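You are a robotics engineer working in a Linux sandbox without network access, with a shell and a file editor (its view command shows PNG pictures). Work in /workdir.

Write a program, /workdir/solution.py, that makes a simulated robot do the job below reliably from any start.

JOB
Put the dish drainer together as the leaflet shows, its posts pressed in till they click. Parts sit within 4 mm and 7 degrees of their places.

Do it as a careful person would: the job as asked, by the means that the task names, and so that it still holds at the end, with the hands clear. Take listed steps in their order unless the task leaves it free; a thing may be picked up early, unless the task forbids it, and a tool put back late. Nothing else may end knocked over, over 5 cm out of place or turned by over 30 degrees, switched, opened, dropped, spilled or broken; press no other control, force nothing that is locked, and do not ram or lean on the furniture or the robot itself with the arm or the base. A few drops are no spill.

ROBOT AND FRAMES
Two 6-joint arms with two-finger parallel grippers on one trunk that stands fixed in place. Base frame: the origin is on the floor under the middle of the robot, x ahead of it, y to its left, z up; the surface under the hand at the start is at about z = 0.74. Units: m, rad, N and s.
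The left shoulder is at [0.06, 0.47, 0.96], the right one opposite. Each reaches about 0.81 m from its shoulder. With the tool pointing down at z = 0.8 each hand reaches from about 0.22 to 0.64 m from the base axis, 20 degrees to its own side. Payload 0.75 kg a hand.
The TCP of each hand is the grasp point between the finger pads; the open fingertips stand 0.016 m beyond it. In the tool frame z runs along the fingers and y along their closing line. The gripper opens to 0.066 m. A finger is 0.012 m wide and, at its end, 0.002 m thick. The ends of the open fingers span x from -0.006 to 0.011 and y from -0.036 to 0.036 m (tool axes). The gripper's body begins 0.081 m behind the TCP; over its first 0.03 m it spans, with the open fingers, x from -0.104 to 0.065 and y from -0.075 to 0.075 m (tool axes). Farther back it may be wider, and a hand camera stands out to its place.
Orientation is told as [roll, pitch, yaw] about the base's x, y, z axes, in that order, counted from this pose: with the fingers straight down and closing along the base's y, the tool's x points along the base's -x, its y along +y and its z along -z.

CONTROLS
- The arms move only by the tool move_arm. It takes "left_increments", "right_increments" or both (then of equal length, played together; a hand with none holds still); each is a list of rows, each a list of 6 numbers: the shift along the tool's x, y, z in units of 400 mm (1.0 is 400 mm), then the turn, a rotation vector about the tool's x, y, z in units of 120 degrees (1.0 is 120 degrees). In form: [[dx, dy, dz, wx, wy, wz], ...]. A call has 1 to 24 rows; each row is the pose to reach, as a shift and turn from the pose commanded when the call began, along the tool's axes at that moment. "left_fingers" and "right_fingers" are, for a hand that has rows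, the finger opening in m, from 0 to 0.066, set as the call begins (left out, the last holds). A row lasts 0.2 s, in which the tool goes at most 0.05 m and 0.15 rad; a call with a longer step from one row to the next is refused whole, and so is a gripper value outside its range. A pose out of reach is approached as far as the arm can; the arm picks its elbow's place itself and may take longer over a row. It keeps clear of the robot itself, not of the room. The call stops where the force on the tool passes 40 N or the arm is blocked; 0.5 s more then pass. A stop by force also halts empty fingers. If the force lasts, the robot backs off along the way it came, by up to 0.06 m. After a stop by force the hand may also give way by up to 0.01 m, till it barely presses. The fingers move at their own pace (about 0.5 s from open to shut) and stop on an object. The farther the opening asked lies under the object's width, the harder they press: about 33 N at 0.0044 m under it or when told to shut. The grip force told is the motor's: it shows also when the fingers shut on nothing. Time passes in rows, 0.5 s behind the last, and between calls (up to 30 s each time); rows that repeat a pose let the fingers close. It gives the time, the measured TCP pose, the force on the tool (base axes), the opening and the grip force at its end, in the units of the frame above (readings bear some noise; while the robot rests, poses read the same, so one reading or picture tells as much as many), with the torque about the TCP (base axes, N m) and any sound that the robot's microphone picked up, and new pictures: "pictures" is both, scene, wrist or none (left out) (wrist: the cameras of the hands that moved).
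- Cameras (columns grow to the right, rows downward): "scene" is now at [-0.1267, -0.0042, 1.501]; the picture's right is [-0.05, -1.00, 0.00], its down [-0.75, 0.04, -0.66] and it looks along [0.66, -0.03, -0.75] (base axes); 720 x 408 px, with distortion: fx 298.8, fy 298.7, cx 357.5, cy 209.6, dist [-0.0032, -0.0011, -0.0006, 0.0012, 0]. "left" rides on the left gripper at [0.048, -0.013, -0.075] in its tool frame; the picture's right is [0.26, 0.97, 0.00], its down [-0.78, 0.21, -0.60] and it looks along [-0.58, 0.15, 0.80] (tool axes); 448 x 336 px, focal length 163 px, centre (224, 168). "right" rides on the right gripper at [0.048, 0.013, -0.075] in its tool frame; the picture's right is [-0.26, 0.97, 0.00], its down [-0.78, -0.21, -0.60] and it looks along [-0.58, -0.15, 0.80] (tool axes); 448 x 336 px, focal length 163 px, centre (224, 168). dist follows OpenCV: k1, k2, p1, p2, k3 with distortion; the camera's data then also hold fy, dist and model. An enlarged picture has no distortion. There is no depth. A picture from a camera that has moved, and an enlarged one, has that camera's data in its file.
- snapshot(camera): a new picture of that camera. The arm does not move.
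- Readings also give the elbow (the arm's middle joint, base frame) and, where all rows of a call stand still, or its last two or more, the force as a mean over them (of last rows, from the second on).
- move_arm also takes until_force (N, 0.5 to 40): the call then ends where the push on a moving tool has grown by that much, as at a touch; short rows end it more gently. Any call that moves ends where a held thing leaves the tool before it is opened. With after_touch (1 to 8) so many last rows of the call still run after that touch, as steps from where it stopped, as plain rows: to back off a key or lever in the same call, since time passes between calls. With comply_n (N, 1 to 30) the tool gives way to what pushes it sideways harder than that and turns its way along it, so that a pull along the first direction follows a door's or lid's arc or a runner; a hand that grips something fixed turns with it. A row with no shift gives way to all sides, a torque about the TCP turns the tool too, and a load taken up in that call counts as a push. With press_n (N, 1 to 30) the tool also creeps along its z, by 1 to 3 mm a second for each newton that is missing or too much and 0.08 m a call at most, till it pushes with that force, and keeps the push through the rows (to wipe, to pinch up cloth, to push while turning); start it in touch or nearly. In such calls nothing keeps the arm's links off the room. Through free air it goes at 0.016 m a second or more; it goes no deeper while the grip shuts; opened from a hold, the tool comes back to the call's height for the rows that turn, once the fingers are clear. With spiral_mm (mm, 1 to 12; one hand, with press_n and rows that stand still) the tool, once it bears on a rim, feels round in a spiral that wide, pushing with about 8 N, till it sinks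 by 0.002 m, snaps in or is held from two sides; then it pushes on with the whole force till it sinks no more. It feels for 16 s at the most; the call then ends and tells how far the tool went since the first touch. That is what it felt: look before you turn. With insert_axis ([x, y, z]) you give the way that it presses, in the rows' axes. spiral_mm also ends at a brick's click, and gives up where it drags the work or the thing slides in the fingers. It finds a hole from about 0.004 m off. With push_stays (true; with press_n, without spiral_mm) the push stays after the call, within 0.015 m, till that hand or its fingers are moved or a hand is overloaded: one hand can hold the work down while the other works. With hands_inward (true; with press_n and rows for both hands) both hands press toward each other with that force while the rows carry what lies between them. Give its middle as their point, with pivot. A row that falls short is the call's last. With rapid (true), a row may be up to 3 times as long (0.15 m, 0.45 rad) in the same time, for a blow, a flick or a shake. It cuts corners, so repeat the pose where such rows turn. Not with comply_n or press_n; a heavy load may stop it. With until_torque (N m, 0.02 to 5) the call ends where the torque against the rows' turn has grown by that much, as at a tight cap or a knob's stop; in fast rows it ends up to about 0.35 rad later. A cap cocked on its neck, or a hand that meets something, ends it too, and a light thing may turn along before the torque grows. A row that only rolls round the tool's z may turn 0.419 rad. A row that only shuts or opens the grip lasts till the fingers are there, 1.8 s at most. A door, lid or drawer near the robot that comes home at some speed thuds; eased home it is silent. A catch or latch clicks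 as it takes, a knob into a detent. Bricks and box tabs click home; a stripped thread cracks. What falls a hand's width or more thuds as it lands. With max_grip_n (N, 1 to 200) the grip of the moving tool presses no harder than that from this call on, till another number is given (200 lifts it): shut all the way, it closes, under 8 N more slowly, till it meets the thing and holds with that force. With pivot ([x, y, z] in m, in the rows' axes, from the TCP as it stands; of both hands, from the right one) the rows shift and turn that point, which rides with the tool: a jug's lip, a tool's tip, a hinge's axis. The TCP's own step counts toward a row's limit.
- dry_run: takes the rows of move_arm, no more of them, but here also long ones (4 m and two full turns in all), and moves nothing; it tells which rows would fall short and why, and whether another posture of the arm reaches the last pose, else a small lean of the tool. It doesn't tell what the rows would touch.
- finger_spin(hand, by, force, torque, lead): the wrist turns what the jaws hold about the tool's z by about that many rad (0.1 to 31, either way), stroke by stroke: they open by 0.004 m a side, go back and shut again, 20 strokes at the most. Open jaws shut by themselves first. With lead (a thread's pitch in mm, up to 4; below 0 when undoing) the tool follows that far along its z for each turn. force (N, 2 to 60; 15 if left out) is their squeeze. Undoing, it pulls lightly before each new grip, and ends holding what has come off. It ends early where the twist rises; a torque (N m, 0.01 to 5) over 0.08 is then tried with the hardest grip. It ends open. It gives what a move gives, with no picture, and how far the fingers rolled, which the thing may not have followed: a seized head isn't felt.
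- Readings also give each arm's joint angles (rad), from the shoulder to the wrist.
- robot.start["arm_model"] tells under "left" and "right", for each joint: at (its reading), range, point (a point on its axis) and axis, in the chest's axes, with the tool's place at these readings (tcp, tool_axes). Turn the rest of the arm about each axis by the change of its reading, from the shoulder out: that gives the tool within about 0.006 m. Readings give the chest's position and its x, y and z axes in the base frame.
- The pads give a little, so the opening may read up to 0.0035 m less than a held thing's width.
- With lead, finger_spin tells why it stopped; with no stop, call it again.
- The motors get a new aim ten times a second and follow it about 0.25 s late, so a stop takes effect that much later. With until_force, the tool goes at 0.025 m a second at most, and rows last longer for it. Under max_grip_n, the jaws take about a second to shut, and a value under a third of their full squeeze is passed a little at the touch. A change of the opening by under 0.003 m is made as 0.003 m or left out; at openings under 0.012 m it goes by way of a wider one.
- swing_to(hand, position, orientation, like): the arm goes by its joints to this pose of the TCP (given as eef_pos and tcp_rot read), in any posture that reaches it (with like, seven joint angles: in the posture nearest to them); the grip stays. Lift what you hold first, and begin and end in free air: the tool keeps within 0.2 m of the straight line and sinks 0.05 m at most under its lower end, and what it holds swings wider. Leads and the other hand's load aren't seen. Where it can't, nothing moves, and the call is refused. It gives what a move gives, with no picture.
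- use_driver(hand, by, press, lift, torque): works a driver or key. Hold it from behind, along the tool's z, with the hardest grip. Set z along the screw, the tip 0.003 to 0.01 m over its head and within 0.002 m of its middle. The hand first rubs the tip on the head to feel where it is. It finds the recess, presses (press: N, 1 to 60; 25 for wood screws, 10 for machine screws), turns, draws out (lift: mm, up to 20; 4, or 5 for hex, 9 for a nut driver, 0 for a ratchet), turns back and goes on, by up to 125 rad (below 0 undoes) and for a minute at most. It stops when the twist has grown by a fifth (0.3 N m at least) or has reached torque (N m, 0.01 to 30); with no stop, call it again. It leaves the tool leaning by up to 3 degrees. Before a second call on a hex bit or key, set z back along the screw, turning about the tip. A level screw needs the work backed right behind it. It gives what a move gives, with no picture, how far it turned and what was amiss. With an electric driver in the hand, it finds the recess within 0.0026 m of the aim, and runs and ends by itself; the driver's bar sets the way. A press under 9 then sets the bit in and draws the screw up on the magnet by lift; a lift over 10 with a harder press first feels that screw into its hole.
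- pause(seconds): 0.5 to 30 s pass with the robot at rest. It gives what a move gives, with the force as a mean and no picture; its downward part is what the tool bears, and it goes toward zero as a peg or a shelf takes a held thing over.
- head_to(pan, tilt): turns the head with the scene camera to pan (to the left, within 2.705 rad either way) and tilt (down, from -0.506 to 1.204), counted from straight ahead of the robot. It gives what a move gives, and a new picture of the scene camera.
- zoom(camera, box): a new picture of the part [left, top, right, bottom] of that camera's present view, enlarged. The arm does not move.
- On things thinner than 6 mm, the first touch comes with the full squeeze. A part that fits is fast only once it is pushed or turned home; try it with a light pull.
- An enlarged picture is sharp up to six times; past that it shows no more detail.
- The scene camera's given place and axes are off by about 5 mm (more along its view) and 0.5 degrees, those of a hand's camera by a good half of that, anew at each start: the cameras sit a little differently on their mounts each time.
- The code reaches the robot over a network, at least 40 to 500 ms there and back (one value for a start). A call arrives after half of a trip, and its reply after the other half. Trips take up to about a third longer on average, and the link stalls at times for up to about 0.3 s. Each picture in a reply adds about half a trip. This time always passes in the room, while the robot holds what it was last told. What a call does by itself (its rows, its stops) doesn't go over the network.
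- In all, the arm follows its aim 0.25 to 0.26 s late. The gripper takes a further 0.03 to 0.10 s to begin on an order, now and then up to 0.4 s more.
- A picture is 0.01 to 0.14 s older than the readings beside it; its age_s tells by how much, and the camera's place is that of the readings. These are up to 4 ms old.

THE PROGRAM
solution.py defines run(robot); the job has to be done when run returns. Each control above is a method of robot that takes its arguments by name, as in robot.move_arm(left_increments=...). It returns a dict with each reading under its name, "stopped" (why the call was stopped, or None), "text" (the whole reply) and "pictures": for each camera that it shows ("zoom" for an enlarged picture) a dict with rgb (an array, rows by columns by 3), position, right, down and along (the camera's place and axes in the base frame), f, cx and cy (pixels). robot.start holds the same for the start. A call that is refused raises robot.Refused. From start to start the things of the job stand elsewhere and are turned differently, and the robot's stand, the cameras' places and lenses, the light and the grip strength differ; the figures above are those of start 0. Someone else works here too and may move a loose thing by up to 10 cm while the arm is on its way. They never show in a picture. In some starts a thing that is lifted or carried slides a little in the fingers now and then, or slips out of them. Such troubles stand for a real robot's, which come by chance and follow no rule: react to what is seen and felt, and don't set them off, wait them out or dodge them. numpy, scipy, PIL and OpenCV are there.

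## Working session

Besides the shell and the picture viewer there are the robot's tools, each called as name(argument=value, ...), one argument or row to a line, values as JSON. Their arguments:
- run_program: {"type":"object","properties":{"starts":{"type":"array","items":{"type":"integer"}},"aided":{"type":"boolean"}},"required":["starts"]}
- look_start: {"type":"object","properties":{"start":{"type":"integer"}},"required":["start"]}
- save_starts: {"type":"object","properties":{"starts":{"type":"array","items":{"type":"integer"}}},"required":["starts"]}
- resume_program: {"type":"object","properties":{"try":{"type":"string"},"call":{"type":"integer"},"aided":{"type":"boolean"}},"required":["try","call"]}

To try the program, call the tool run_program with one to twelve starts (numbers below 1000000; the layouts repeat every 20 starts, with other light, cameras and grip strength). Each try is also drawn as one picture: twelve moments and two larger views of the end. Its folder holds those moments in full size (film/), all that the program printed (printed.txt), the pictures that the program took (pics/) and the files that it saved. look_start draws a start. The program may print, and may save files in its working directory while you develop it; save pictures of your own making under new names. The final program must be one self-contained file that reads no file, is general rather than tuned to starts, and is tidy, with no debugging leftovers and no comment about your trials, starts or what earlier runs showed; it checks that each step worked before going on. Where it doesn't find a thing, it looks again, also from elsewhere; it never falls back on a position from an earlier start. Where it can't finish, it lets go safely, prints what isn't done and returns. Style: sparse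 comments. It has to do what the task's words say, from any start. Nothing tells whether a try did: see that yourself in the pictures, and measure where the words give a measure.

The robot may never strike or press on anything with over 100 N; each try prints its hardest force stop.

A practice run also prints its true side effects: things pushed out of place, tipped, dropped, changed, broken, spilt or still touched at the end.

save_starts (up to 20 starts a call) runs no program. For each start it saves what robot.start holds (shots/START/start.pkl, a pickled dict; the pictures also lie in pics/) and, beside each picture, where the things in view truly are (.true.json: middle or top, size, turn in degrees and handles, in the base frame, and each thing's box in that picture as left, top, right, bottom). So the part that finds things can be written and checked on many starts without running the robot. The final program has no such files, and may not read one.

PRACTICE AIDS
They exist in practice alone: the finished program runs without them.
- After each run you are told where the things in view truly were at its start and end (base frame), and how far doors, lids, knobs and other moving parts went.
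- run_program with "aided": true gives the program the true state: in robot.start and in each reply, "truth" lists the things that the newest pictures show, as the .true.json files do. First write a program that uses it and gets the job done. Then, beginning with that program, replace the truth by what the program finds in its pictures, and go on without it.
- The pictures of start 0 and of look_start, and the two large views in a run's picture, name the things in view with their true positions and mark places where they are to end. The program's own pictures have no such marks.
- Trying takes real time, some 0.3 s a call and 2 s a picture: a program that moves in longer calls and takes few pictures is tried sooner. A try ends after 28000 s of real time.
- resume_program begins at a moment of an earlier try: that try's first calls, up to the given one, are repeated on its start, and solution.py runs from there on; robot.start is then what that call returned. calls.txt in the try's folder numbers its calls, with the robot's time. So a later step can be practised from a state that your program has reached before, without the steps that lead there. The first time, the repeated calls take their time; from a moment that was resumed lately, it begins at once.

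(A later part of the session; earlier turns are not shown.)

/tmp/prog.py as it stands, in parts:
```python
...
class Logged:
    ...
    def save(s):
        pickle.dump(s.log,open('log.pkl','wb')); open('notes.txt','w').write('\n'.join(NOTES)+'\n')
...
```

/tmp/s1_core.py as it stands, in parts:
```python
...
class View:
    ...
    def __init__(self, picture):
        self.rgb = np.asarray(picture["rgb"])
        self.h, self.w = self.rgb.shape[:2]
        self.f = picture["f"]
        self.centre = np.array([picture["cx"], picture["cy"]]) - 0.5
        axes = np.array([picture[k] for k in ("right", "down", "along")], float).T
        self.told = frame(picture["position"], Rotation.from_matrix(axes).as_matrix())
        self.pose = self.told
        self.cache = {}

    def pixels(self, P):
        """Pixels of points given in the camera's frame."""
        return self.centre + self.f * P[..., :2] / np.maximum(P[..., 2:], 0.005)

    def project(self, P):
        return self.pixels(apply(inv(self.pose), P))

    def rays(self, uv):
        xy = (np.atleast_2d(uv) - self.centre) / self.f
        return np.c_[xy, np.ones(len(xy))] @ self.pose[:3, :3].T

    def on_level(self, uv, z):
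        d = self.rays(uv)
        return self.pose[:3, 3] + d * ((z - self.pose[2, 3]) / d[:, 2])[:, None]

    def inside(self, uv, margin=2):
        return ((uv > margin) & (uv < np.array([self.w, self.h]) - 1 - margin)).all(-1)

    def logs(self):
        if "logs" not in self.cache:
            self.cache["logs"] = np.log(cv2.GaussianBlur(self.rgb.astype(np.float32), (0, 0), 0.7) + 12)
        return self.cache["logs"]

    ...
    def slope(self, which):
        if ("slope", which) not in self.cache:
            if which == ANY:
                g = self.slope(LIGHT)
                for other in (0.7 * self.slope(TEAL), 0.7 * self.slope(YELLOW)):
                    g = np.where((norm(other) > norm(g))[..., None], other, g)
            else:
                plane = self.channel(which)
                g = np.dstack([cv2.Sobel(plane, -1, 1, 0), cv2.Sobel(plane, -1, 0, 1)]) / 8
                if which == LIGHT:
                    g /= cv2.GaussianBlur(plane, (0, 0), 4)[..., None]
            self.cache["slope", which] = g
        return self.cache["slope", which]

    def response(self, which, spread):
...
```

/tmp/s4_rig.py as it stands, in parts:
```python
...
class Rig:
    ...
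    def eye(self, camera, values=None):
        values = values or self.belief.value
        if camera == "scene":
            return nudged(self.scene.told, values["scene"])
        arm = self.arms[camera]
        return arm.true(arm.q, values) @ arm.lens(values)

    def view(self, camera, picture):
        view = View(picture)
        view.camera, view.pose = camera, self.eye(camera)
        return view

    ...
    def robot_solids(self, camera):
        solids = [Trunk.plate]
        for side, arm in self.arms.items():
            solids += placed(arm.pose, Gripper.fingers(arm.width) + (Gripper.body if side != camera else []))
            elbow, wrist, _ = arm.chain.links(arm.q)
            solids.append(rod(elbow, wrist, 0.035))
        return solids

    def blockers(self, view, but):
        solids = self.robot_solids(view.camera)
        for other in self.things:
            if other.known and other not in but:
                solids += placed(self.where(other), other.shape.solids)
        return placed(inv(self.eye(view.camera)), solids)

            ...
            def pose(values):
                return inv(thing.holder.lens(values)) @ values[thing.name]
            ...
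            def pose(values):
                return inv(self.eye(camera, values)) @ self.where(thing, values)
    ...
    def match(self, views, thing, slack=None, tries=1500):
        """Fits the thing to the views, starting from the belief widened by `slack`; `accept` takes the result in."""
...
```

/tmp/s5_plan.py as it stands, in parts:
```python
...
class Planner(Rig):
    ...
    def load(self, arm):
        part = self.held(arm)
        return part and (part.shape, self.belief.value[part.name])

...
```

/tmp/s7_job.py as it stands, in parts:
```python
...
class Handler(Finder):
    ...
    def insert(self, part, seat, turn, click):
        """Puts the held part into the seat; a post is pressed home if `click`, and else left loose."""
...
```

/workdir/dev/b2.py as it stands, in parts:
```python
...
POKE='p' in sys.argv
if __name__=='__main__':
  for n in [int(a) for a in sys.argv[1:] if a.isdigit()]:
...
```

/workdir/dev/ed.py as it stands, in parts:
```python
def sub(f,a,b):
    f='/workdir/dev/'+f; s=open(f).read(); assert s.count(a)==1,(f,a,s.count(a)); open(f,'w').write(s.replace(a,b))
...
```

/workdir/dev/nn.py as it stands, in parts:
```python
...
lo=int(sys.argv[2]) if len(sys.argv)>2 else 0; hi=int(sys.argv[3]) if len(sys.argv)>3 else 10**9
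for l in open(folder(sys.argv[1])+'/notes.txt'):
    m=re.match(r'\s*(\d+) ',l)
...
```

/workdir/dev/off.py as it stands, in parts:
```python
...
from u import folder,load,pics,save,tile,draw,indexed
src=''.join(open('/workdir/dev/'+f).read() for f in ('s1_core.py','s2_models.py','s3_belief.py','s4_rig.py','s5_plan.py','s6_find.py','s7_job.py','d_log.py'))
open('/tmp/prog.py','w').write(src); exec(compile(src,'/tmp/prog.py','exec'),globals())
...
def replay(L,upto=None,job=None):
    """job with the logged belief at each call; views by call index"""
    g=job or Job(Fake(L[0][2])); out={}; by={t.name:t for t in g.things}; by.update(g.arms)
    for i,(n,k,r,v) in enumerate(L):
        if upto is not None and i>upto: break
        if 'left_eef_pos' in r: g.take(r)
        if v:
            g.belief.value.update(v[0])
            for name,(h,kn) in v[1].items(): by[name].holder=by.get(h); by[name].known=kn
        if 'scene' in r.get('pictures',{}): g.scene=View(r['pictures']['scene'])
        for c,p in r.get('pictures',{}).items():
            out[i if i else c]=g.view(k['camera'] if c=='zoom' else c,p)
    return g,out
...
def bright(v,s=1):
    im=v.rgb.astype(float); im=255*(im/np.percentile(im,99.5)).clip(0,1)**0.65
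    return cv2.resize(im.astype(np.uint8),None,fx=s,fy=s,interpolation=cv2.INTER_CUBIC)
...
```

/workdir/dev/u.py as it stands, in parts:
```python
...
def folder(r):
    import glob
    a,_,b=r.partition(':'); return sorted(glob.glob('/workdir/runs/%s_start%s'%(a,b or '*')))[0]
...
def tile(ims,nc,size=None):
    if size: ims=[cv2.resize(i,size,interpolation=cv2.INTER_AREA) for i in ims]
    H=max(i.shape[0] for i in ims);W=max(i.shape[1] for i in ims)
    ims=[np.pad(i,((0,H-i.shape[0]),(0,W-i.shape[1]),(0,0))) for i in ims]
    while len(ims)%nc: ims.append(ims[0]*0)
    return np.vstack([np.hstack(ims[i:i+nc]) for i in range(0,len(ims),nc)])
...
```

run_program(
  starts=[1,2,4,5,9,13],
  aided=true,
)

```text
start 1: the program ran to its end; ended at 545 s after 263 calls; force stops 0; side effects: none; picture: runs/032_start1/film.png
truly, at the start (base frame, m): drainer base middle [0.423, 0.022, 0.753], turned -88.0 degrees; plate hoop middle [0.42, 0.427, 0.794], turned -92.0 degrees; plate hoop middle [0.419, 0.391, 0.794], turned -92.0 degrees; plate hoop middle [0.418, 0.355, 0.794], turned -92.0 degrees; plate hoop middle [0.416, 0.319, 0.794], turned -92.0 degrees; plate hoop middle [0.415, 0.284, 0.794], turned -92.0 degrees; plate hoop middle [0.414, 0.248, 0.794], turned -92.0 degrees; teal cutlery cup middle [0.347, -0.397, 0.79], turned 109.0 degrees; cup divider middle [0.413, -0.219, 0.8], turned -91.0 degrees; cup divider middle [0.361, -0.218, 0.8], turned -91.0 degrees; yellow sponge dish middle [0.412, -0.304, 0.763], turned -91.0 degrees; teal glass post middle [0.518, -0.223, 0.807], turned -91.0 degrees; teal glass post middle [0.518, -0.279, 0.807], turned -91.0 degrees; teal glass post middle [0.517, -0.335, 0.807], turned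 -91.0 degrees; teal glass post middle [0.516, -0.391, 0.807], turned -91.0 degrees; hoop board middle [0.417, 0.337, 0.758], turned -92.0 degrees
truly, at the end (base frame, m): drainer base middle [0.423, 0.022, 0.753], turned -88.0 degrees; plate hoop middle [0.42, 0.428, 0.794], turned -92.0 degrees; plate hoop middle [0.419, 0.392, 0.794], turned -92.0 degrees; plate hoop middle [0.418, 0.356, 0.794], turned -92.0 degrees; plate hoop middle [0.416, 0.32, 0.794], turned -92.0 degrees; plate hoop middle [0.426, 0.228, 0.758], turned -88.0 degrees; plate hoop middle [0.401, 0.244, 0.753], turned -112.0 degrees; teal cutlery cup middle [0.394, -0.214, 0.807], turned 170.0 degrees; cup divider middle [0.428, -0.145, 0.761], turned 27.0 degrees; cup divider middle [0.356, -0.219, 0.8], turned -91.0 degrees; yellow sponge dish middle [0.408, -0.306, 0.763], turned -91.0 degrees; teal glass post middle [0.517, -0.017, 0.764], turned 25.0 degrees; teal glass post middle [0.514, -0.157, 0.796], turned -75.0 degrees; teal glass post middle [0.514, -0.337, 0.807], turned -91.0 degrees; teal glass post middle [0.514, -0.393, 0.807], turned -91.0 degrees; hoop board middle [0.417, 0.338, 0.758], turned -92.0 degrees
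  70 DROP post 1 [ 0.51 -0.07  0.85] 8/13
 105 DROP divider 2 [ 0.4  -0.11  0.85] 33/40
 140 DROP hoop 1 [0.41 0.24 0.88] 7/40
 164 DROP sponge dish [ 0.41 -0.31  0.8 ] 3/16
 200 DROP post 2 [ 0.52 -0.16  0.85] 7/12
 236 DROP hoop 2 [0.42 0.26 0.88] 4/11
 260 DROP cutlery cup [ 0.41 -0.25  0.92] 24/44
 263 cpu 34 calls 264

start 2: the program ran to its end; ended at 493 s after 259 calls; force stops 0; side effects: none; picture: runs/032_start2/film.png
truly, at the start (base frame, m): drainer base middle [0.414, -0.002, 0.753], turned -91.0 degrees; plate hoop middle [0.384, 0.428, 0.794], turned -98.0 degrees; plate hoop middle [0.379, 0.392, 0.794], turned -98.0 degrees; plate hoop middle [0.373, 0.356, 0.794], turned -98.0 degrees; plate hoop middle [0.368, 0.321, 0.794], turned -98.0 degrees; plate hoop middle [0.363, 0.285, 0.794], turned -98.0 degrees; plate hoop middle [0.358, 0.25, 0.794], turned -98.0 degrees; teal cutlery cup middle [0.271, -0.286, 0.786], turned -176.0 degrees; cup divider middle [0.395, -0.22, 0.8], turned -91.0 degrees; cup divider middle [0.343, -0.219, 0.8], turned -91.0 degrees; yellow sponge dish middle [0.418, -0.352, 0.763], turned -169.0 degrees; teal glass post middle [0.5, -0.225, 0.807], turned -91.0 degrees; teal glass post middle [0.498, -0.281, 0.807], turned -91.0 degrees; teal glass post middle [0.497, -0.337, 0.807], turned -91.0 degrees; teal glass post middle [0.496, -0.393, 0.807], turned -91.0 degrees; post board middle [0.413, -0.308, 0.754], turned -91.0 degrees
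truly, at the end (base frame, m): drainer base middle [0.414, -0.002, 0.753], turned -91.0 degrees; plate hoop middle [0.384, 0.428, 0.794], turned -98.0 degrees; plate hoop middle [0.379, 0.392, 0.794], turned -98.0 degrees; plate hoop middle [0.374, 0.357, 0.794], turned -98.0 degrees; plate hoop middle [0.369, 0.321, 0.794], turned -98.0 degrees; plate hoop middle [0.597, 0.206, 0.743], turned -162.0 degrees; plate hoop middle [0.428, 0.163, 0.761], turned 105.0 degrees; teal cutlery cup middle [0.342, -0.188, 0.796], turned 89.0 degrees; cup divider middle [0.345, -0.128, 0.76], turned -91.0 degrees; cup divider middle [0.345, -0.295, 0.774], turned 95.0 degrees; yellow sponge dish middle [0.398, -0.113, 0.775], turned 65.0 degrees; teal glass post middle [0.5, -0.181, 0.748], turned -93.0 degrees; teal glass post middle [0.643, -0.288, 0.748], turned -141.0 degrees; teal glass post middle [0.496, -0.337, 0.807], turned -91.0 degrees; teal glass post middle [0.495, -0.393, 0.807], turned -91.0 degrees; hoop board middle [0.371, 0.339, 0.758], turned -98.0 degrees
  67 DROP post 1 [ 0.5  -0.22  0.85] 2/12
 101 DROP divider 2 [ 0.38 -0.13  0.85] 7/9
 137 DROP hoop 1 [0.39 0.18 0.87] 19/39
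 162 DROP sponge dish [ 0.39 -0.13  0.91] 34/52
 195 DROP post 2 [ 0.5  -0.24  0.87] 13/36
 233 DROP hoop 2 [0.39 0.17 0.88] 7/12
 256 DROP cutlery cup [ 0.37 -0.14  0.92] 22/31
 259 cpu 34 calls 260

start 4: the program ran to its end; ended at 426 s after 251 calls; force stops 0; side effects: none; picture: runs/032_start4/film.png
truly, at the start (base frame, m): drainer base middle [0.49, 0.016, 0.753], turned -88.0 degrees; plate hoop middle [0.446, 0.423, 0.794], turned -84.0 degrees; plate hoop middle [0.45, 0.388, 0.794], turned -84.0 degrees; plate hoop middle [0.453, 0.352, 0.794], turned -84.0 degrees; plate hoop middle [0.457, 0.316, 0.794], turned -84.0 degrees; plate hoop middle [0.461, 0.28, 0.794], turned -84.0 degrees; plate hoop middle [0.464, 0.244, 0.794], turned -84.0 degrees; teal cutlery cup middle [0.407, -0.425, 0.788], turned -140.0 degrees; cup divider middle [0.44, -0.205, 0.8], turned -92.0 degrees; cup divider middle [0.388, -0.203, 0.8], turned -92.0 degrees; yellow sponge dish middle [0.438, -0.29, 0.763], turned -92.0 degrees; teal glass post middle [0.545, -0.211, 0.807], turned -92.0 degrees; teal glass post middle [0.543, -0.267, 0.807], turned -92.0 degrees; teal glass post middle [0.542, -0.323, 0.807], turned -92.0 degrees; teal glass post middle [0.54, -0.379, 0.807], turned -92.0 degrees; hoop board middle [0.455, 0.334, 0.758], turned -84.0 degrees
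truly, at the end (base frame, m): drainer base middle [0.49, 0.016, 0.753], turned -88.0 degrees; plate hoop middle [0.446, 0.423, 0.794], turned -84.0 degrees; plate hoop middle [0.449, 0.387, 0.794], turned -84.0 degrees; plate hoop middle [0.453, 0.352, 0.794], turned -84.0 degrees; plate hoop middle [0.457, 0.316, 0.794], turned -84.0 degrees; plate hoop middle [0.523, 0.344, 0.766], turned 39.0 degrees; plate hoop middle [0.509, -0.019, 0.751], turned -129.0 degrees; teal cutlery cup middle [0.381, -0.444, 0.786], turned -121.0 degrees; cup divider middle [0.45, -0.149, 0.796], turned -84.0 degrees; cup divider middle [0.386, -0.203, 0.8], turned -92.0 degrees; yellow sponge dish middle [0.432, -0.265, 0.773], turned -151.0 degrees; teal glass post middle [0.607, -0.217, 0.754], turned -118.0 degrees; teal glass post middle [0.564, -0.281, 0.758], turned 127.0 degrees; teal glass post middle [0.542, -0.323, 0.807], turned -97.0 degrees; teal glass post middle [0.54, -0.379, 0.807], turned -92.0 degrees; hoop board middle [0.455, 0.334, 0.758], turned -84.0 degrees
  65 DROP post 1 [ 0.55 -0.19  0.86] 6/24
  99 DROP divider 2 [ 0.45 -0.2   0.85] 3/11
 134 DROP hoop 1 [0.48 0.18 0.89] 22/42
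 156 DROP sponge dish [ 0.47 -0.23  0.85] 8/19
 190 DROP post 2 [ 0.56 -0.24  0.85] 17/61
 226 DROP hoop 2 [0.46 0.28 0.94] 10/45
 248 DROP cutlery cup [ 0.42 -0.42  0.92] 9/45
 251 cpu 34 calls 252

start 5: the program ran to its end; ended at 464 s after 256 calls; force stops 0; side effects: none; picture: runs/032_start5/film.png
truly, at the start (base frame, m): drainer base middle [0.439, 0.104, 0.753], turned -88.0 degrees; plate hoop middle [0.459, 0.524, 0.794], turned -98.0 degrees; plate hoop middle [0.454, 0.489, 0.794], turned -98.0 degrees; plate hoop middle [0.449, 0.453, 0.794], turned -98.0 degrees; plate hoop middle [0.444, 0.417, 0.794], turned -98.0 degrees; plate hoop middle [0.439, 0.382, 0.794], turned -98.0 degrees; plate hoop middle [0.434, 0.346, 0.794], turned -98.0 degrees; teal cutlery cup middle [0.417, -0.339, 0.788], turned -8.0 degrees; cup divider middle [0.44, -0.117, 0.8], turned -90.0 degrees; cup divider middle [0.388, -0.117, 0.8], turned -90.0 degrees; yellow sponge dish middle [0.356, -0.216, 0.763], turned 118.0 degrees; teal glass post middle [0.545, -0.12, 0.807], turned -90.0 degrees; teal glass post middle [0.545, -0.176, 0.807], turned -90.0 degrees; teal glass post middle [0.545, -0.232, 0.807], turned -90.0 degrees; teal glass post middle [0.545, -0.288, 0.807], turned -90.0 degrees; post board middle [0.46, -0.205, 0.754], turned -90.0 degrees
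truly, at the end (base frame, m): drainer base middle [0.439, 0.105, 0.753], turned -88.0 degrees; plate hoop middle [0.459, 0.525, 0.794], turned -98.0 degrees; plate hoop middle [0.454, 0.49, 0.794], turned -98.0 degrees; plate hoop middle [0.449, 0.454, 0.794], turned -98.0 degrees; plate hoop middle [0.444, 0.418, 0.794], turned -98.0 degrees; plate hoop middle [0.464, 0.273, 0.762], turned 92.0 degrees; plate hoop middle [0.46, 0.21, 0.767], turned -176.0 degrees; teal cutlery cup middle [0.413, -0.016, 0.801], turned 81.0 degrees; cup divider middle [0.482, 0.084, 0.749], turned -31.0 degrees; cup divider middle [0.387, -0.132, 0.8], turned -90.0 degrees; yellow sponge dish middle [0.401, -0.073, 0.771], turned -90.0 degrees; teal glass post middle [0.647, 0.006, 0.748], turned 15.0 degrees; teal glass post middle [0.526, -0.084, 0.764], turned 10.0 degrees; teal glass post middle [0.545, -0.233, 0.807], turned -90.0 degrees; teal glass post middle [0.545, -0.289, 0.807], turned -90.0 degrees; hoop board middle [0.447, 0.436, 0.758], turned -98.0 degrees
  65 DROP post 1 [ 0.54 -0.12  0.86] 4/23
 100 DROP divider 2 [ 0.42 -0.03  0.92] 33/44
 138 DROP hoop 1 [0.41 0.15 0.88] 33/41
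 161 DROP sponge dish [ 0.42 -0.    0.89] 15/24
 194 DROP post 2 [ 0.53 -0.04  0.87] 10/15
 230 DROP hoop 2 [0.42 0.25 0.88] 7/11
 253 DROP cutlery cup [ 0.42 -0.02  0.91] 26/32
 256 cpu 34 calls 257

start 9: the program ran to its end; ended at 459 s after 259 calls; force stops 0; side effects: none; picture: runs/032_start9/film.png
truly, at the start (base frame, m): drainer base middle [0.437, 0.06, 0.753], turned -179.0 degrees; plate hoop middle [0.407, 0.454, 0.794], turned -62.0 degrees; plate hoop middle [0.424, 0.423, 0.794], turned -62.0 degrees; plate hoop middle [0.441, 0.391, 0.794], turned -62.0 degrees; plate hoop middle [0.458, 0.359, 0.794], turned -62.0 degrees; plate hoop middle [0.475, 0.328, 0.794], turned -62.0 degrees; plate hoop middle [0.492, 0.296, 0.794], turned -62.0 degrees; teal cutlery cup middle [0.4, -0.347, 0.79], turned 65.0 degrees; cup divider middle [0.448, -0.152, 0.8], turned -91.0 degrees; cup divider middle [0.396, -0.15, 0.8], turned -91.0 degrees; yellow sponge dish middle [0.339, -0.247, 0.762], turned 102.0 degrees; teal glass post middle [0.553, -0.157, 0.807], turned -91.0 degrees; teal glass post middle [0.551, -0.213, 0.807], turned -91.0 degrees; teal glass post middle [0.55, -0.269, 0.807], turned -91.0 degrees; teal glass post middle [0.549, -0.325, 0.807], turned -91.0 degrees; post board middle [0.466, -0.24, 0.754], turned -91.0 degrees
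truly, at the end (base frame, m): drainer base middle [0.437, 0.06, 0.753], turned -179.0 degrees; plate hoop middle [0.407, 0.454, 0.794], turned -61.0 degrees; plate hoop middle [0.424, 0.423, 0.794], turned -61.0 degrees; plate hoop middle [0.442, 0.391, 0.794], turned -61.0 degrees; plate hoop middle [0.459, 0.359, 0.794], turned -62.0 degrees; plate hoop middle [0.537, 0.225, 0.746], turned -142.0 degrees; plate hoop middle [0.514, 0.225, 0.748], turned 109.0 degrees; teal cutlery cup middle [0.399, -0.345, 0.79], turned 65.0 degrees; cup divider middle [0.475, -0.256, 0.751], turned -179.0 degrees; cup divider middle [0.395, -0.157, 0.8], turned -92.0 degrees; yellow sponge dish middle [0.384, 0.014, 0.772], turned 18.0 degrees; teal glass post middle [0.445, 0.027, 0.756], turned 0.0 degrees; teal glass post middle [0.417, -0.105, 0.755], turned 42.0 degrees; teal glass post middle [0.55, -0.269, 0.807], turned -91.0 degrees; teal glass post middle [0.548, -0.325, 0.807], turned -91.0 degrees; hoop board middle [0.45, 0.375, 0.758], turned -61.0 degrees
  65 DROP post 1 [ 0.44 -0.05  0.85] 6/11
  99 DROP divider 2 [ 0.45 -0.16  0.94] 6/38
 135 DROP hoop 1 [0.49 0.24 0.87] 7/20
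 161 DROP sponge dish [ 0.39 -0.    0.88] 20/32
 196 DROP post 2 [ 0.39 -0.06  0.85] 11/18
 232 DROP hoop 2 [0.51 0.25 0.88] 8/20
 256 DROP cutlery cup [ 0.4  -0.35  0.92] 5/32
 259 cpu 34 calls 260

start 13: the program ran to its end; ended at 591 s after 258 calls; force stops 0; side effects: none; picture: runs/032_start13/film.png
truly, at the start (base frame, m): drainer base middle [0.427, 0.022, 0.753], turned -93.0 degrees; plate hoop middle [0.41, 0.425, 0.794], turned -90.0 degrees; plate hoop middle [0.41, 0.389, 0.794], turned -90.0 degrees; plate hoop middle [0.41, 0.353, 0.794], turned -90.0 degrees; plate hoop middle [0.41, 0.317, 0.794], turned -90.0 degrees; plate hoop middle [0.41, 0.281, 0.794], turned -90.0 degrees; plate hoop middle [0.41, 0.245, 0.794], turned -90.0 degrees; teal cutlery cup middle [0.279, -0.328, 0.786], turned 7.0 degrees; cup divider middle [0.392, -0.25, 0.8], turned -83.0 degrees; cup divider middle [0.341, -0.257, 0.8], turned -83.0 degrees; yellow sponge dish middle [0.403, -0.335, 0.763], turned -83.0 degrees; teal glass post middle [0.497, -0.241, 0.807], turned -83.0 degrees; teal glass post middle [0.504, -0.296, 0.807], turned -83.0 degrees; teal glass post middle [0.51, -0.352, 0.807], turned -83.0 degrees; teal glass post middle [0.517, -0.407, 0.807], turned -83.0 degrees; post board middle [0.423, -0.335, 0.754], turned -83.0 degrees
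truly, at the end (base frame, m): drainer base middle [0.427, 0.022, 0.753], turned -93.0 degrees; plate hoop middle [0.41, 0.425, 0.794], turned -90.0 degrees; plate hoop middle [0.41, 0.389, 0.794], turned -90.0 degrees; plate hoop middle [0.41, 0.353, 0.794], turned -90.0 degrees; plate hoop middle [0.41, 0.317, 0.794], turned -90.0 degrees; plate hoop middle [0.421, 0.183, 0.763], turned 87.0 degrees; plate hoop middle [0.434, 0.244, 0.764], turned -107.0 degrees; teal cutlery cup middle [0.377, -0.172, 0.78], turned -97.0 degrees; cup divider middle [0.422, -0.357, 0.751], turned 38.0 degrees; cup divider middle [0.324, -0.371, 0.751], turned -13.0 degrees; yellow sponge dish middle [0.392, -0.032, 0.761], turned -93.0 degrees; teal glass post middle [0.513, -0.082, 0.804], turned -62.0 degrees; teal glass post middle [0.496, -0.127, 0.804], turned 68.0 degrees; teal glass post middle [0.51, -0.352, 0.807], turned -83.0 degrees; teal glass post middle [0.517, -0.408, 0.807], turned -83.0 degrees; hoop board middle [0.41, 0.335, 0.758], turned -90.0 degrees
  69 DROP post 1 [ 0.52 -0.08  0.85] 8/13
 102 DROP divider 2 [ 0.4  -0.24  0.85] 3/11
 138 DROP hoop 1 [0.41 0.25 0.92] 8/43
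 162 DROP sponge dish [ 0.4  -0.03  0.9 ] 19/25
 197 DROP post 2 [ 0.5  -0.12  0.87] 30/38
 233 DROP hoop 2 [0.42 0.23 0.88] 5/11
 255 DROP cutlery cup [ 0.36 -0.18  0.93] 18/32
 258 cpu 34 calls 259
```

```bash
cd /workdir/dev; cat > g4.py <<'EOF'
from off import *
import re
def drops(run):
    return [(int(m.group(1)),m.group(2),np.array(m.group(3).split(),float)) for l in open(folder(run)+'/notes.txt') for m in [re.match(r'\s*(\d+) DROP (.*) \[(.*)\]',l)] if m]
if __name__=='__main__':
    ims=[]
    for s in (1,2,4,5,9,13):
        run='032:%d'%s; L=load(run)
        for i,name,at in drops(run):
            im=bright(View(L[i][2]['pictures']['zoom'])); im=cv2.resize(im[:,120:600],(280,240),interpolation=cv2.INTER_AREA)
            cv2.putText(im,'%d %s'%(s,name),(3,14),0,0.5,(255,0,0),1); ims.append(im)
    save('v',tile(ims,7))
    print(L[i][2]['truth'][:3])
EOF
python g4.py
```

```text
[{'name': 'drainer base', 'centre': [0.427, 0.022, 0.753], 'size': [0.33, 0.22, 0.026], 'yaw': -93.0, 'tilt': 0, 'foot_top_z': [0.74, 0.766]}, {'name': 'plate hoop', 'centre': [0.41, 0.425, 0.794], 'size': [0.006, 0.098, 0.088], 'yaw': -90.0, 'tilt': 0, 'foot_top_z': [0.75, 0.838]}, {'name': 'plate hoop', 'centre': [0.41, 0.389, 0.794], 'size': [0.006, 0.098, 0.088], 'yaw': -90.0, 'tilt': 0, 'foot_top_z': [0.75, 0.838]}]
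```

View /workdir/pics/v.png

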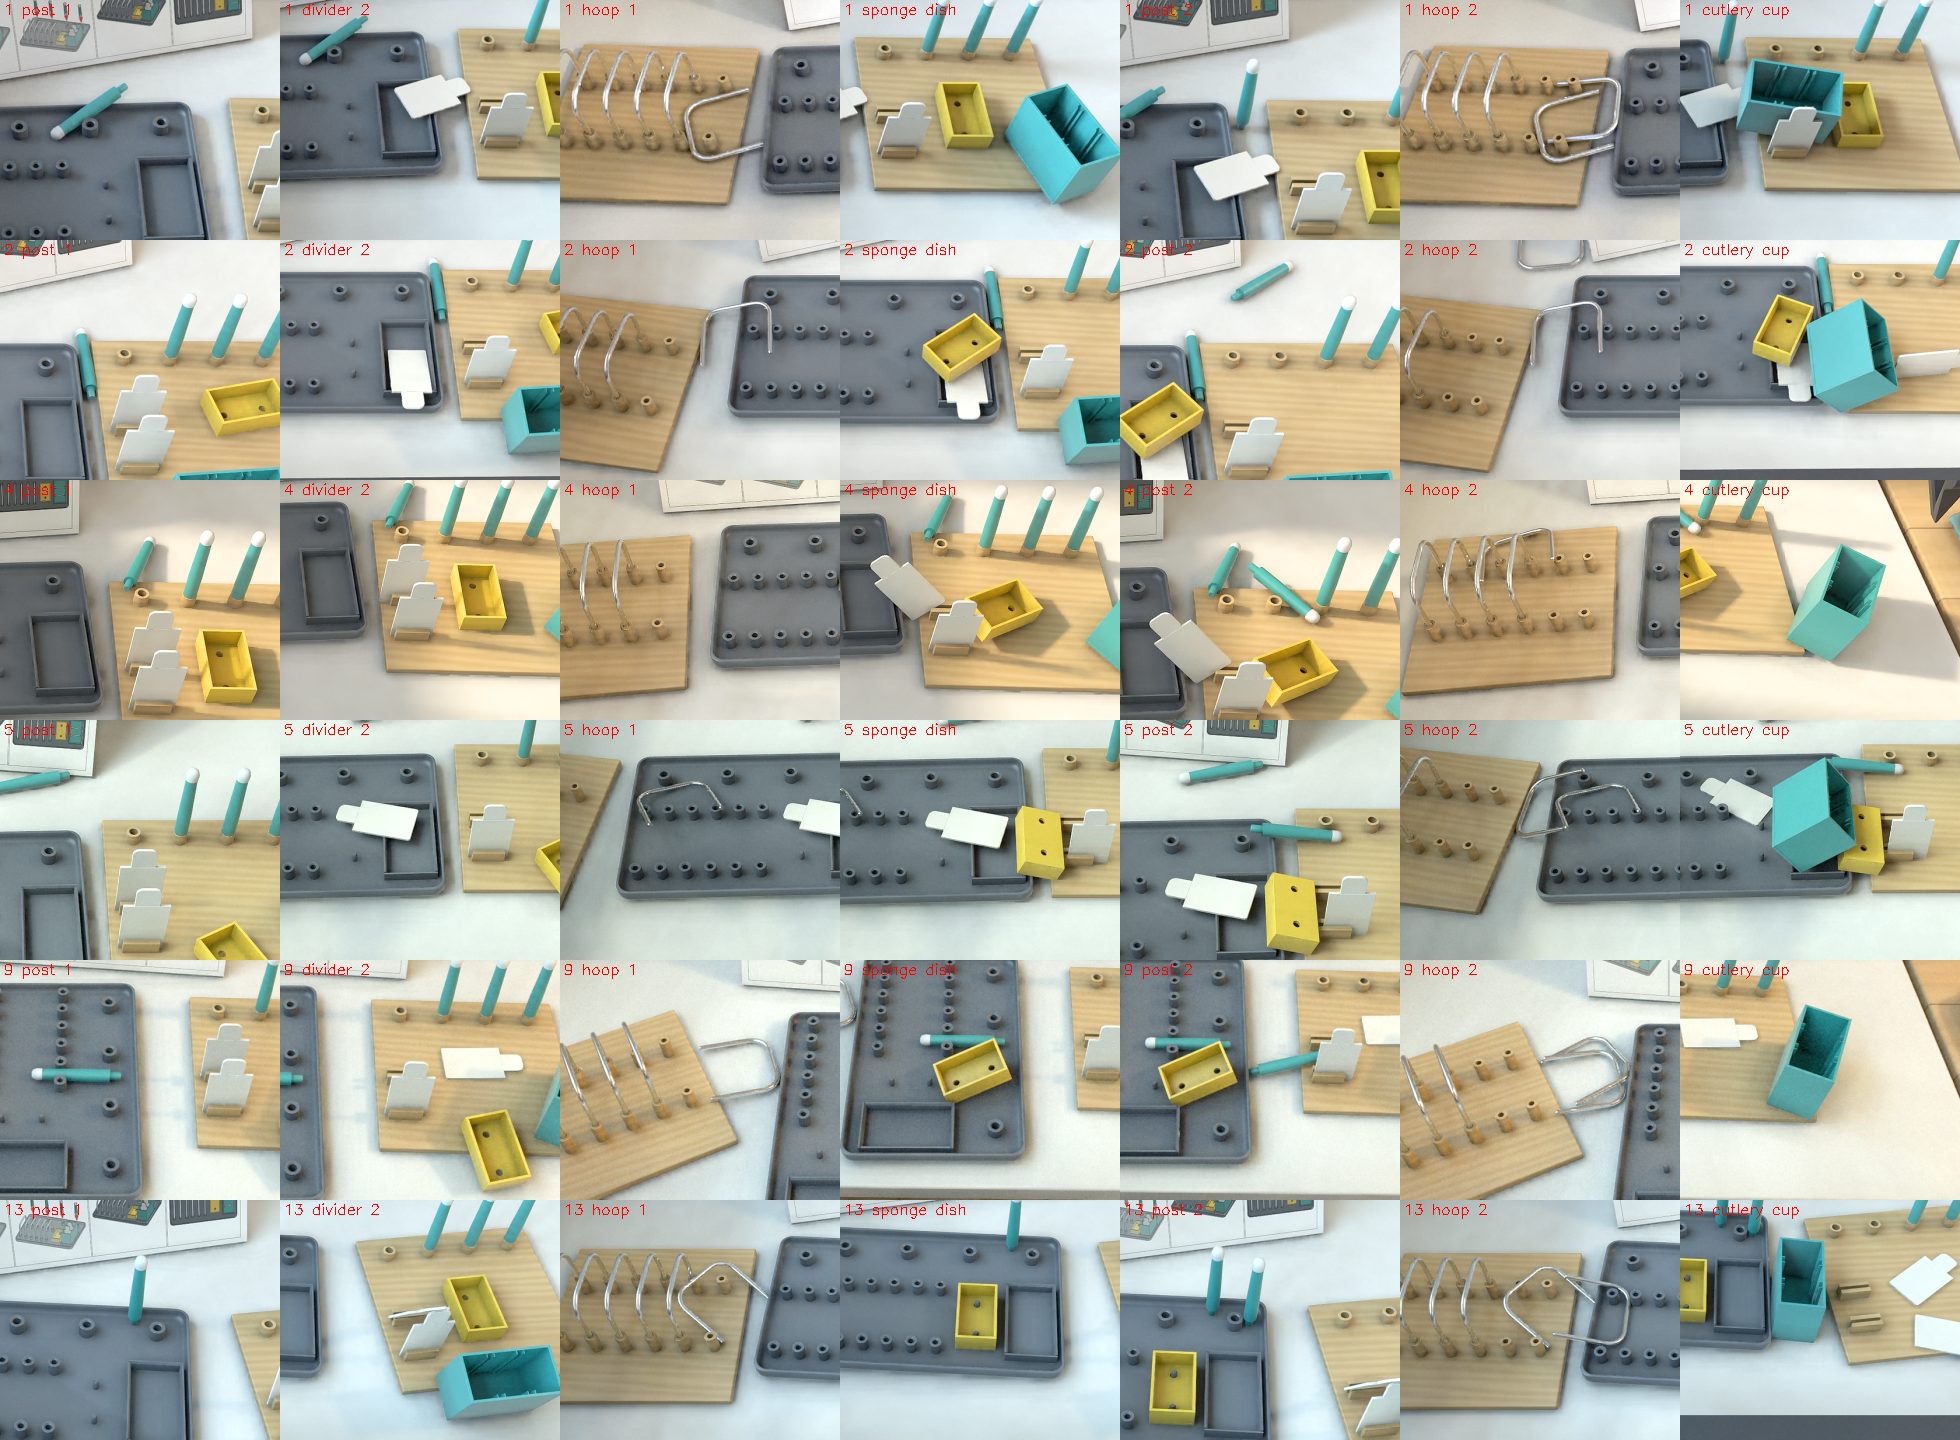

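```bash
cd /workdir/dev; cat > /tmp/e.py <<'EOF'
import sys; sys.path.insert(0,'/workdir/dev')
from ed import *
# masked views
sub('s1_core.py','''        self.pose = self.told
        self.cache = {}
''','''        self.pose = self.told
        self.mask, self.cache = None, {}

    def masked(self, mask):
        """The same view with its edges kept only under the mask."""
        view = copy.copy(self)
        view.mask, view.cache = cv2.GaussianBlur(mask.astype(np.float32), (0, 0), 1), {}
        return view

    def changes(self, earlier):
        """Where the picture differs from earlier ones that were taken from the same place."""
        same = np.zeros((self.h, self.w), bool)
        pixels = np.mgrid[:self.h, :self.w][::-1].reshape(2, -1).T
        for old in earlier:
            uv = old.pixels(self.rays(pixels) @ self.pose[:3, :3].T.T @ self.told[:3, :3].T @ old.told[:3, :3]).reshape(self.h, self.w, 2)
            shared, scale = old.inside(uv), self.f / old.f
            if shared.any():
                reach = np.ones((5, 5), np.uint8)
                low, high = (cv2.remap(op(old.logs(), reach), uv.astype(np.float32), None, cv2.INTER_LINEAR) for op in (cv2.erode, cv2.dilate))
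                now = cv2.GaussianBlur(self.logs(), (0, 0), 0.6 * scale)
                now -= np.median((now - (low + high) / 2)[shared], 0)
                same |= shared & (np.maximum(low - now, now - high).max(2) < 0.07)
        return ~same
'''.replace(" @ self.pose[:3, :3].T.T @"," @ self.pose[:3, :3] @"))
sub('s1_core.py','''                    g /= cv2.GaussianBlur(plane, (0, 0), 4)[..., None]
''','''                    g /= cv2.GaussianBlur(plane, (0, 0), 4)[..., None]
                if self.mask is not None:
                    g *= self.mask[..., None]
''')
sub('s4_rig.py','''        view.camera, view.pose = camera, self.eye(camera)
''','''        view.camera, view.pose, view.robot = camera, self.eye(camera), self.robot_solids(camera)
''')
sub('s4_rig.py','''        solids = self.robot_solids(view.camera)
        for other''','''        solids = list(view.robot)
        for other''')
EOF
python /tmp/e.py; sed -n '/def at_call/,/^def /p' off.py | head -20; cat u.py | head -40; cat > g5.py <<'EOF'
from g4 import *
def sample(run,i,name):
    L=load(run); g,v=replay(L,i); g.by={t.name:t for t in g.things}
    g.earlier=[v[k] for k in (3,4,5,6,7) if k in v and v[k].camera=='scene' and L[k][0]=='zoom'][:3]
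    return g,v[i],L
if __name__=='__main__':
    ims=[]
    for s in (2,5,13):
        run='032:%d'%s
        for i,name,at in drops(run)[:6]:
            g,v,L=sample(run,i,name); m=v.changes(g.earlier)
            im=bright(v); im[~m]//=3; ims.append(cv2.resize(im,(480,272),interpolation=cv2.INTER_AREA))
    print([(k,L[k][0]) for k in range(10)])
    save('v',tile(ims[::2]+ims[1::2][:3],4))
EOF
python g5.py
```

```text
def at_call(run,idx,_c={}):
    """job (belief as updated after the looks) and view at an absolute call index; handles resumed runs"""
    d=folder(run)
    if _c.get('run')!=run: _c.update(run=run,L=load(run))
    L=_c['L']; f=sorted(glob.glob(d+'/state_*.pkl'),key=lambda s:int(s.split('_')[-1][:-4]))
    o=int(f[0].split('_')[-1][:-4]) if 'arm_model' not in L[0][2] or L[0][2].get('clock',0)>0 else 0
    i=idx-o; g,V=replay([('x',{},{},None)]+L[1:],i,_U(open(f[0],'rb')).load()) if o else replay(L,i)
    j=next((k for k in range(i+1,len(L)) if L[k][0]!='zoom'),len(L)-1); g.belief.value.update(L[j][3][0])
    g.by={t.name:t for t in g.things}; g.by.update(g.arms)
    for name,(h,kn) in L[j][3][1].items(): g.by[name].holder=g.by.get(h); g.by[name].known=kn
    v=V.get(i)
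    if v: v.pose=g.eye(v.camera)
    return g,v
import pickle,numpy as np,cv2,sys
from x_lib import *
np.set_printoptions(precision=4,suppress=True,linewidth=200)
def folder(r):
    import glob
    a,_,b=r.partition(':'); return sorted(glob.glob('/workdir/runs/%s_start%s'%(a,b or '*')))[0]
def load(run): 
    import glob
    L=pickle.load(open(folder(run)+'/log.pkl','rb')); d=folder(run)
    F=sorted(glob.glob(d+'/pics/*.png'),key=lambda f:int(f.split('/')[-1].split('_')[0]))
    for e in L[:0:-1]:
        for c,p in list(e[2].get('pictures',{}).items()):
            f=F.pop(); assert f.endswith(c+'.png')
            if 'rgb' not in p: e[2]['pictures'][c]=Lazy(p,f)
    return L
class Lazy(dict):
    def __init__(s,p,f): super().__init__(p); s.f=f
    def __missing__(s,k):
        assert k=='rgb'; return cv2.imread(s.f)[:,:,::-1].copy()
def pics(L): return [(i,n,c,p) for i,(n,k,r,_) in enumerate(L) for c,p in r.get('pictures',{}).items()]
def bp(p,uv,z):
    uv=np.atleast_2d(uv).astype(float)
    d=p['along']+np.outer((uv[:,0]-p['cx'])/p['f'],p['right'])+np.outer((uv[:,1]-p['cy'])/p['f'],p['down'])
    return p['position']+d*((z-p['position'][2])/d[:,2])[:,None]
def save(name,im): cv2.imwrite(f'/workdir/pics/{name}.png',np.ascontiguousarray(im[:,:,::-1]) if im.ndim==3 else im)
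def tile(ims,nc,size=None):
    if size: ims=[cv2.resize(i,size,interpolation=cv2.INTER_AREA) for i in ims]
    H=max(i.shape[0] for i in ims);W=max(i.shape[1] for i in ims)
    ims=[np.pad(i,((0,H-i.shape[0]),(0,W-i.shape[1]),(0,0))) for i in ims]
    while len(ims)%nc: ims.append(ims[0]*0)
    return np.vstack([np.hstack(ims[i:i+nc]) for i in range(0,len(ims),nc)])
from s1_core import *
def draw(sights,x=None,s=2,gain=None,crop=None):
    sights=sights if isinstance(sights,list) else [sights]
    v=sights[0].view
    im=v.rgb.astype(float); 
    im=255*(im/np.percentile(im,99.5)).clip(0,1)**0.65
    im=cv2.resize(im.astype(np.uint8),None,fx=s,fy=s,interpolation=cv2.INTER_CUBIC)
    for q in sights:
        if x is not None: 
[(0, 'start'), (1, 'swing_to'), (2, 'swing_to'), (3, 'move_arm'), (4, 'head_to'), (5, 'zoom'), (6, 'zoom'), (7, 'zoom'), (8, 'zoom'), (9, 'zoom')]
```

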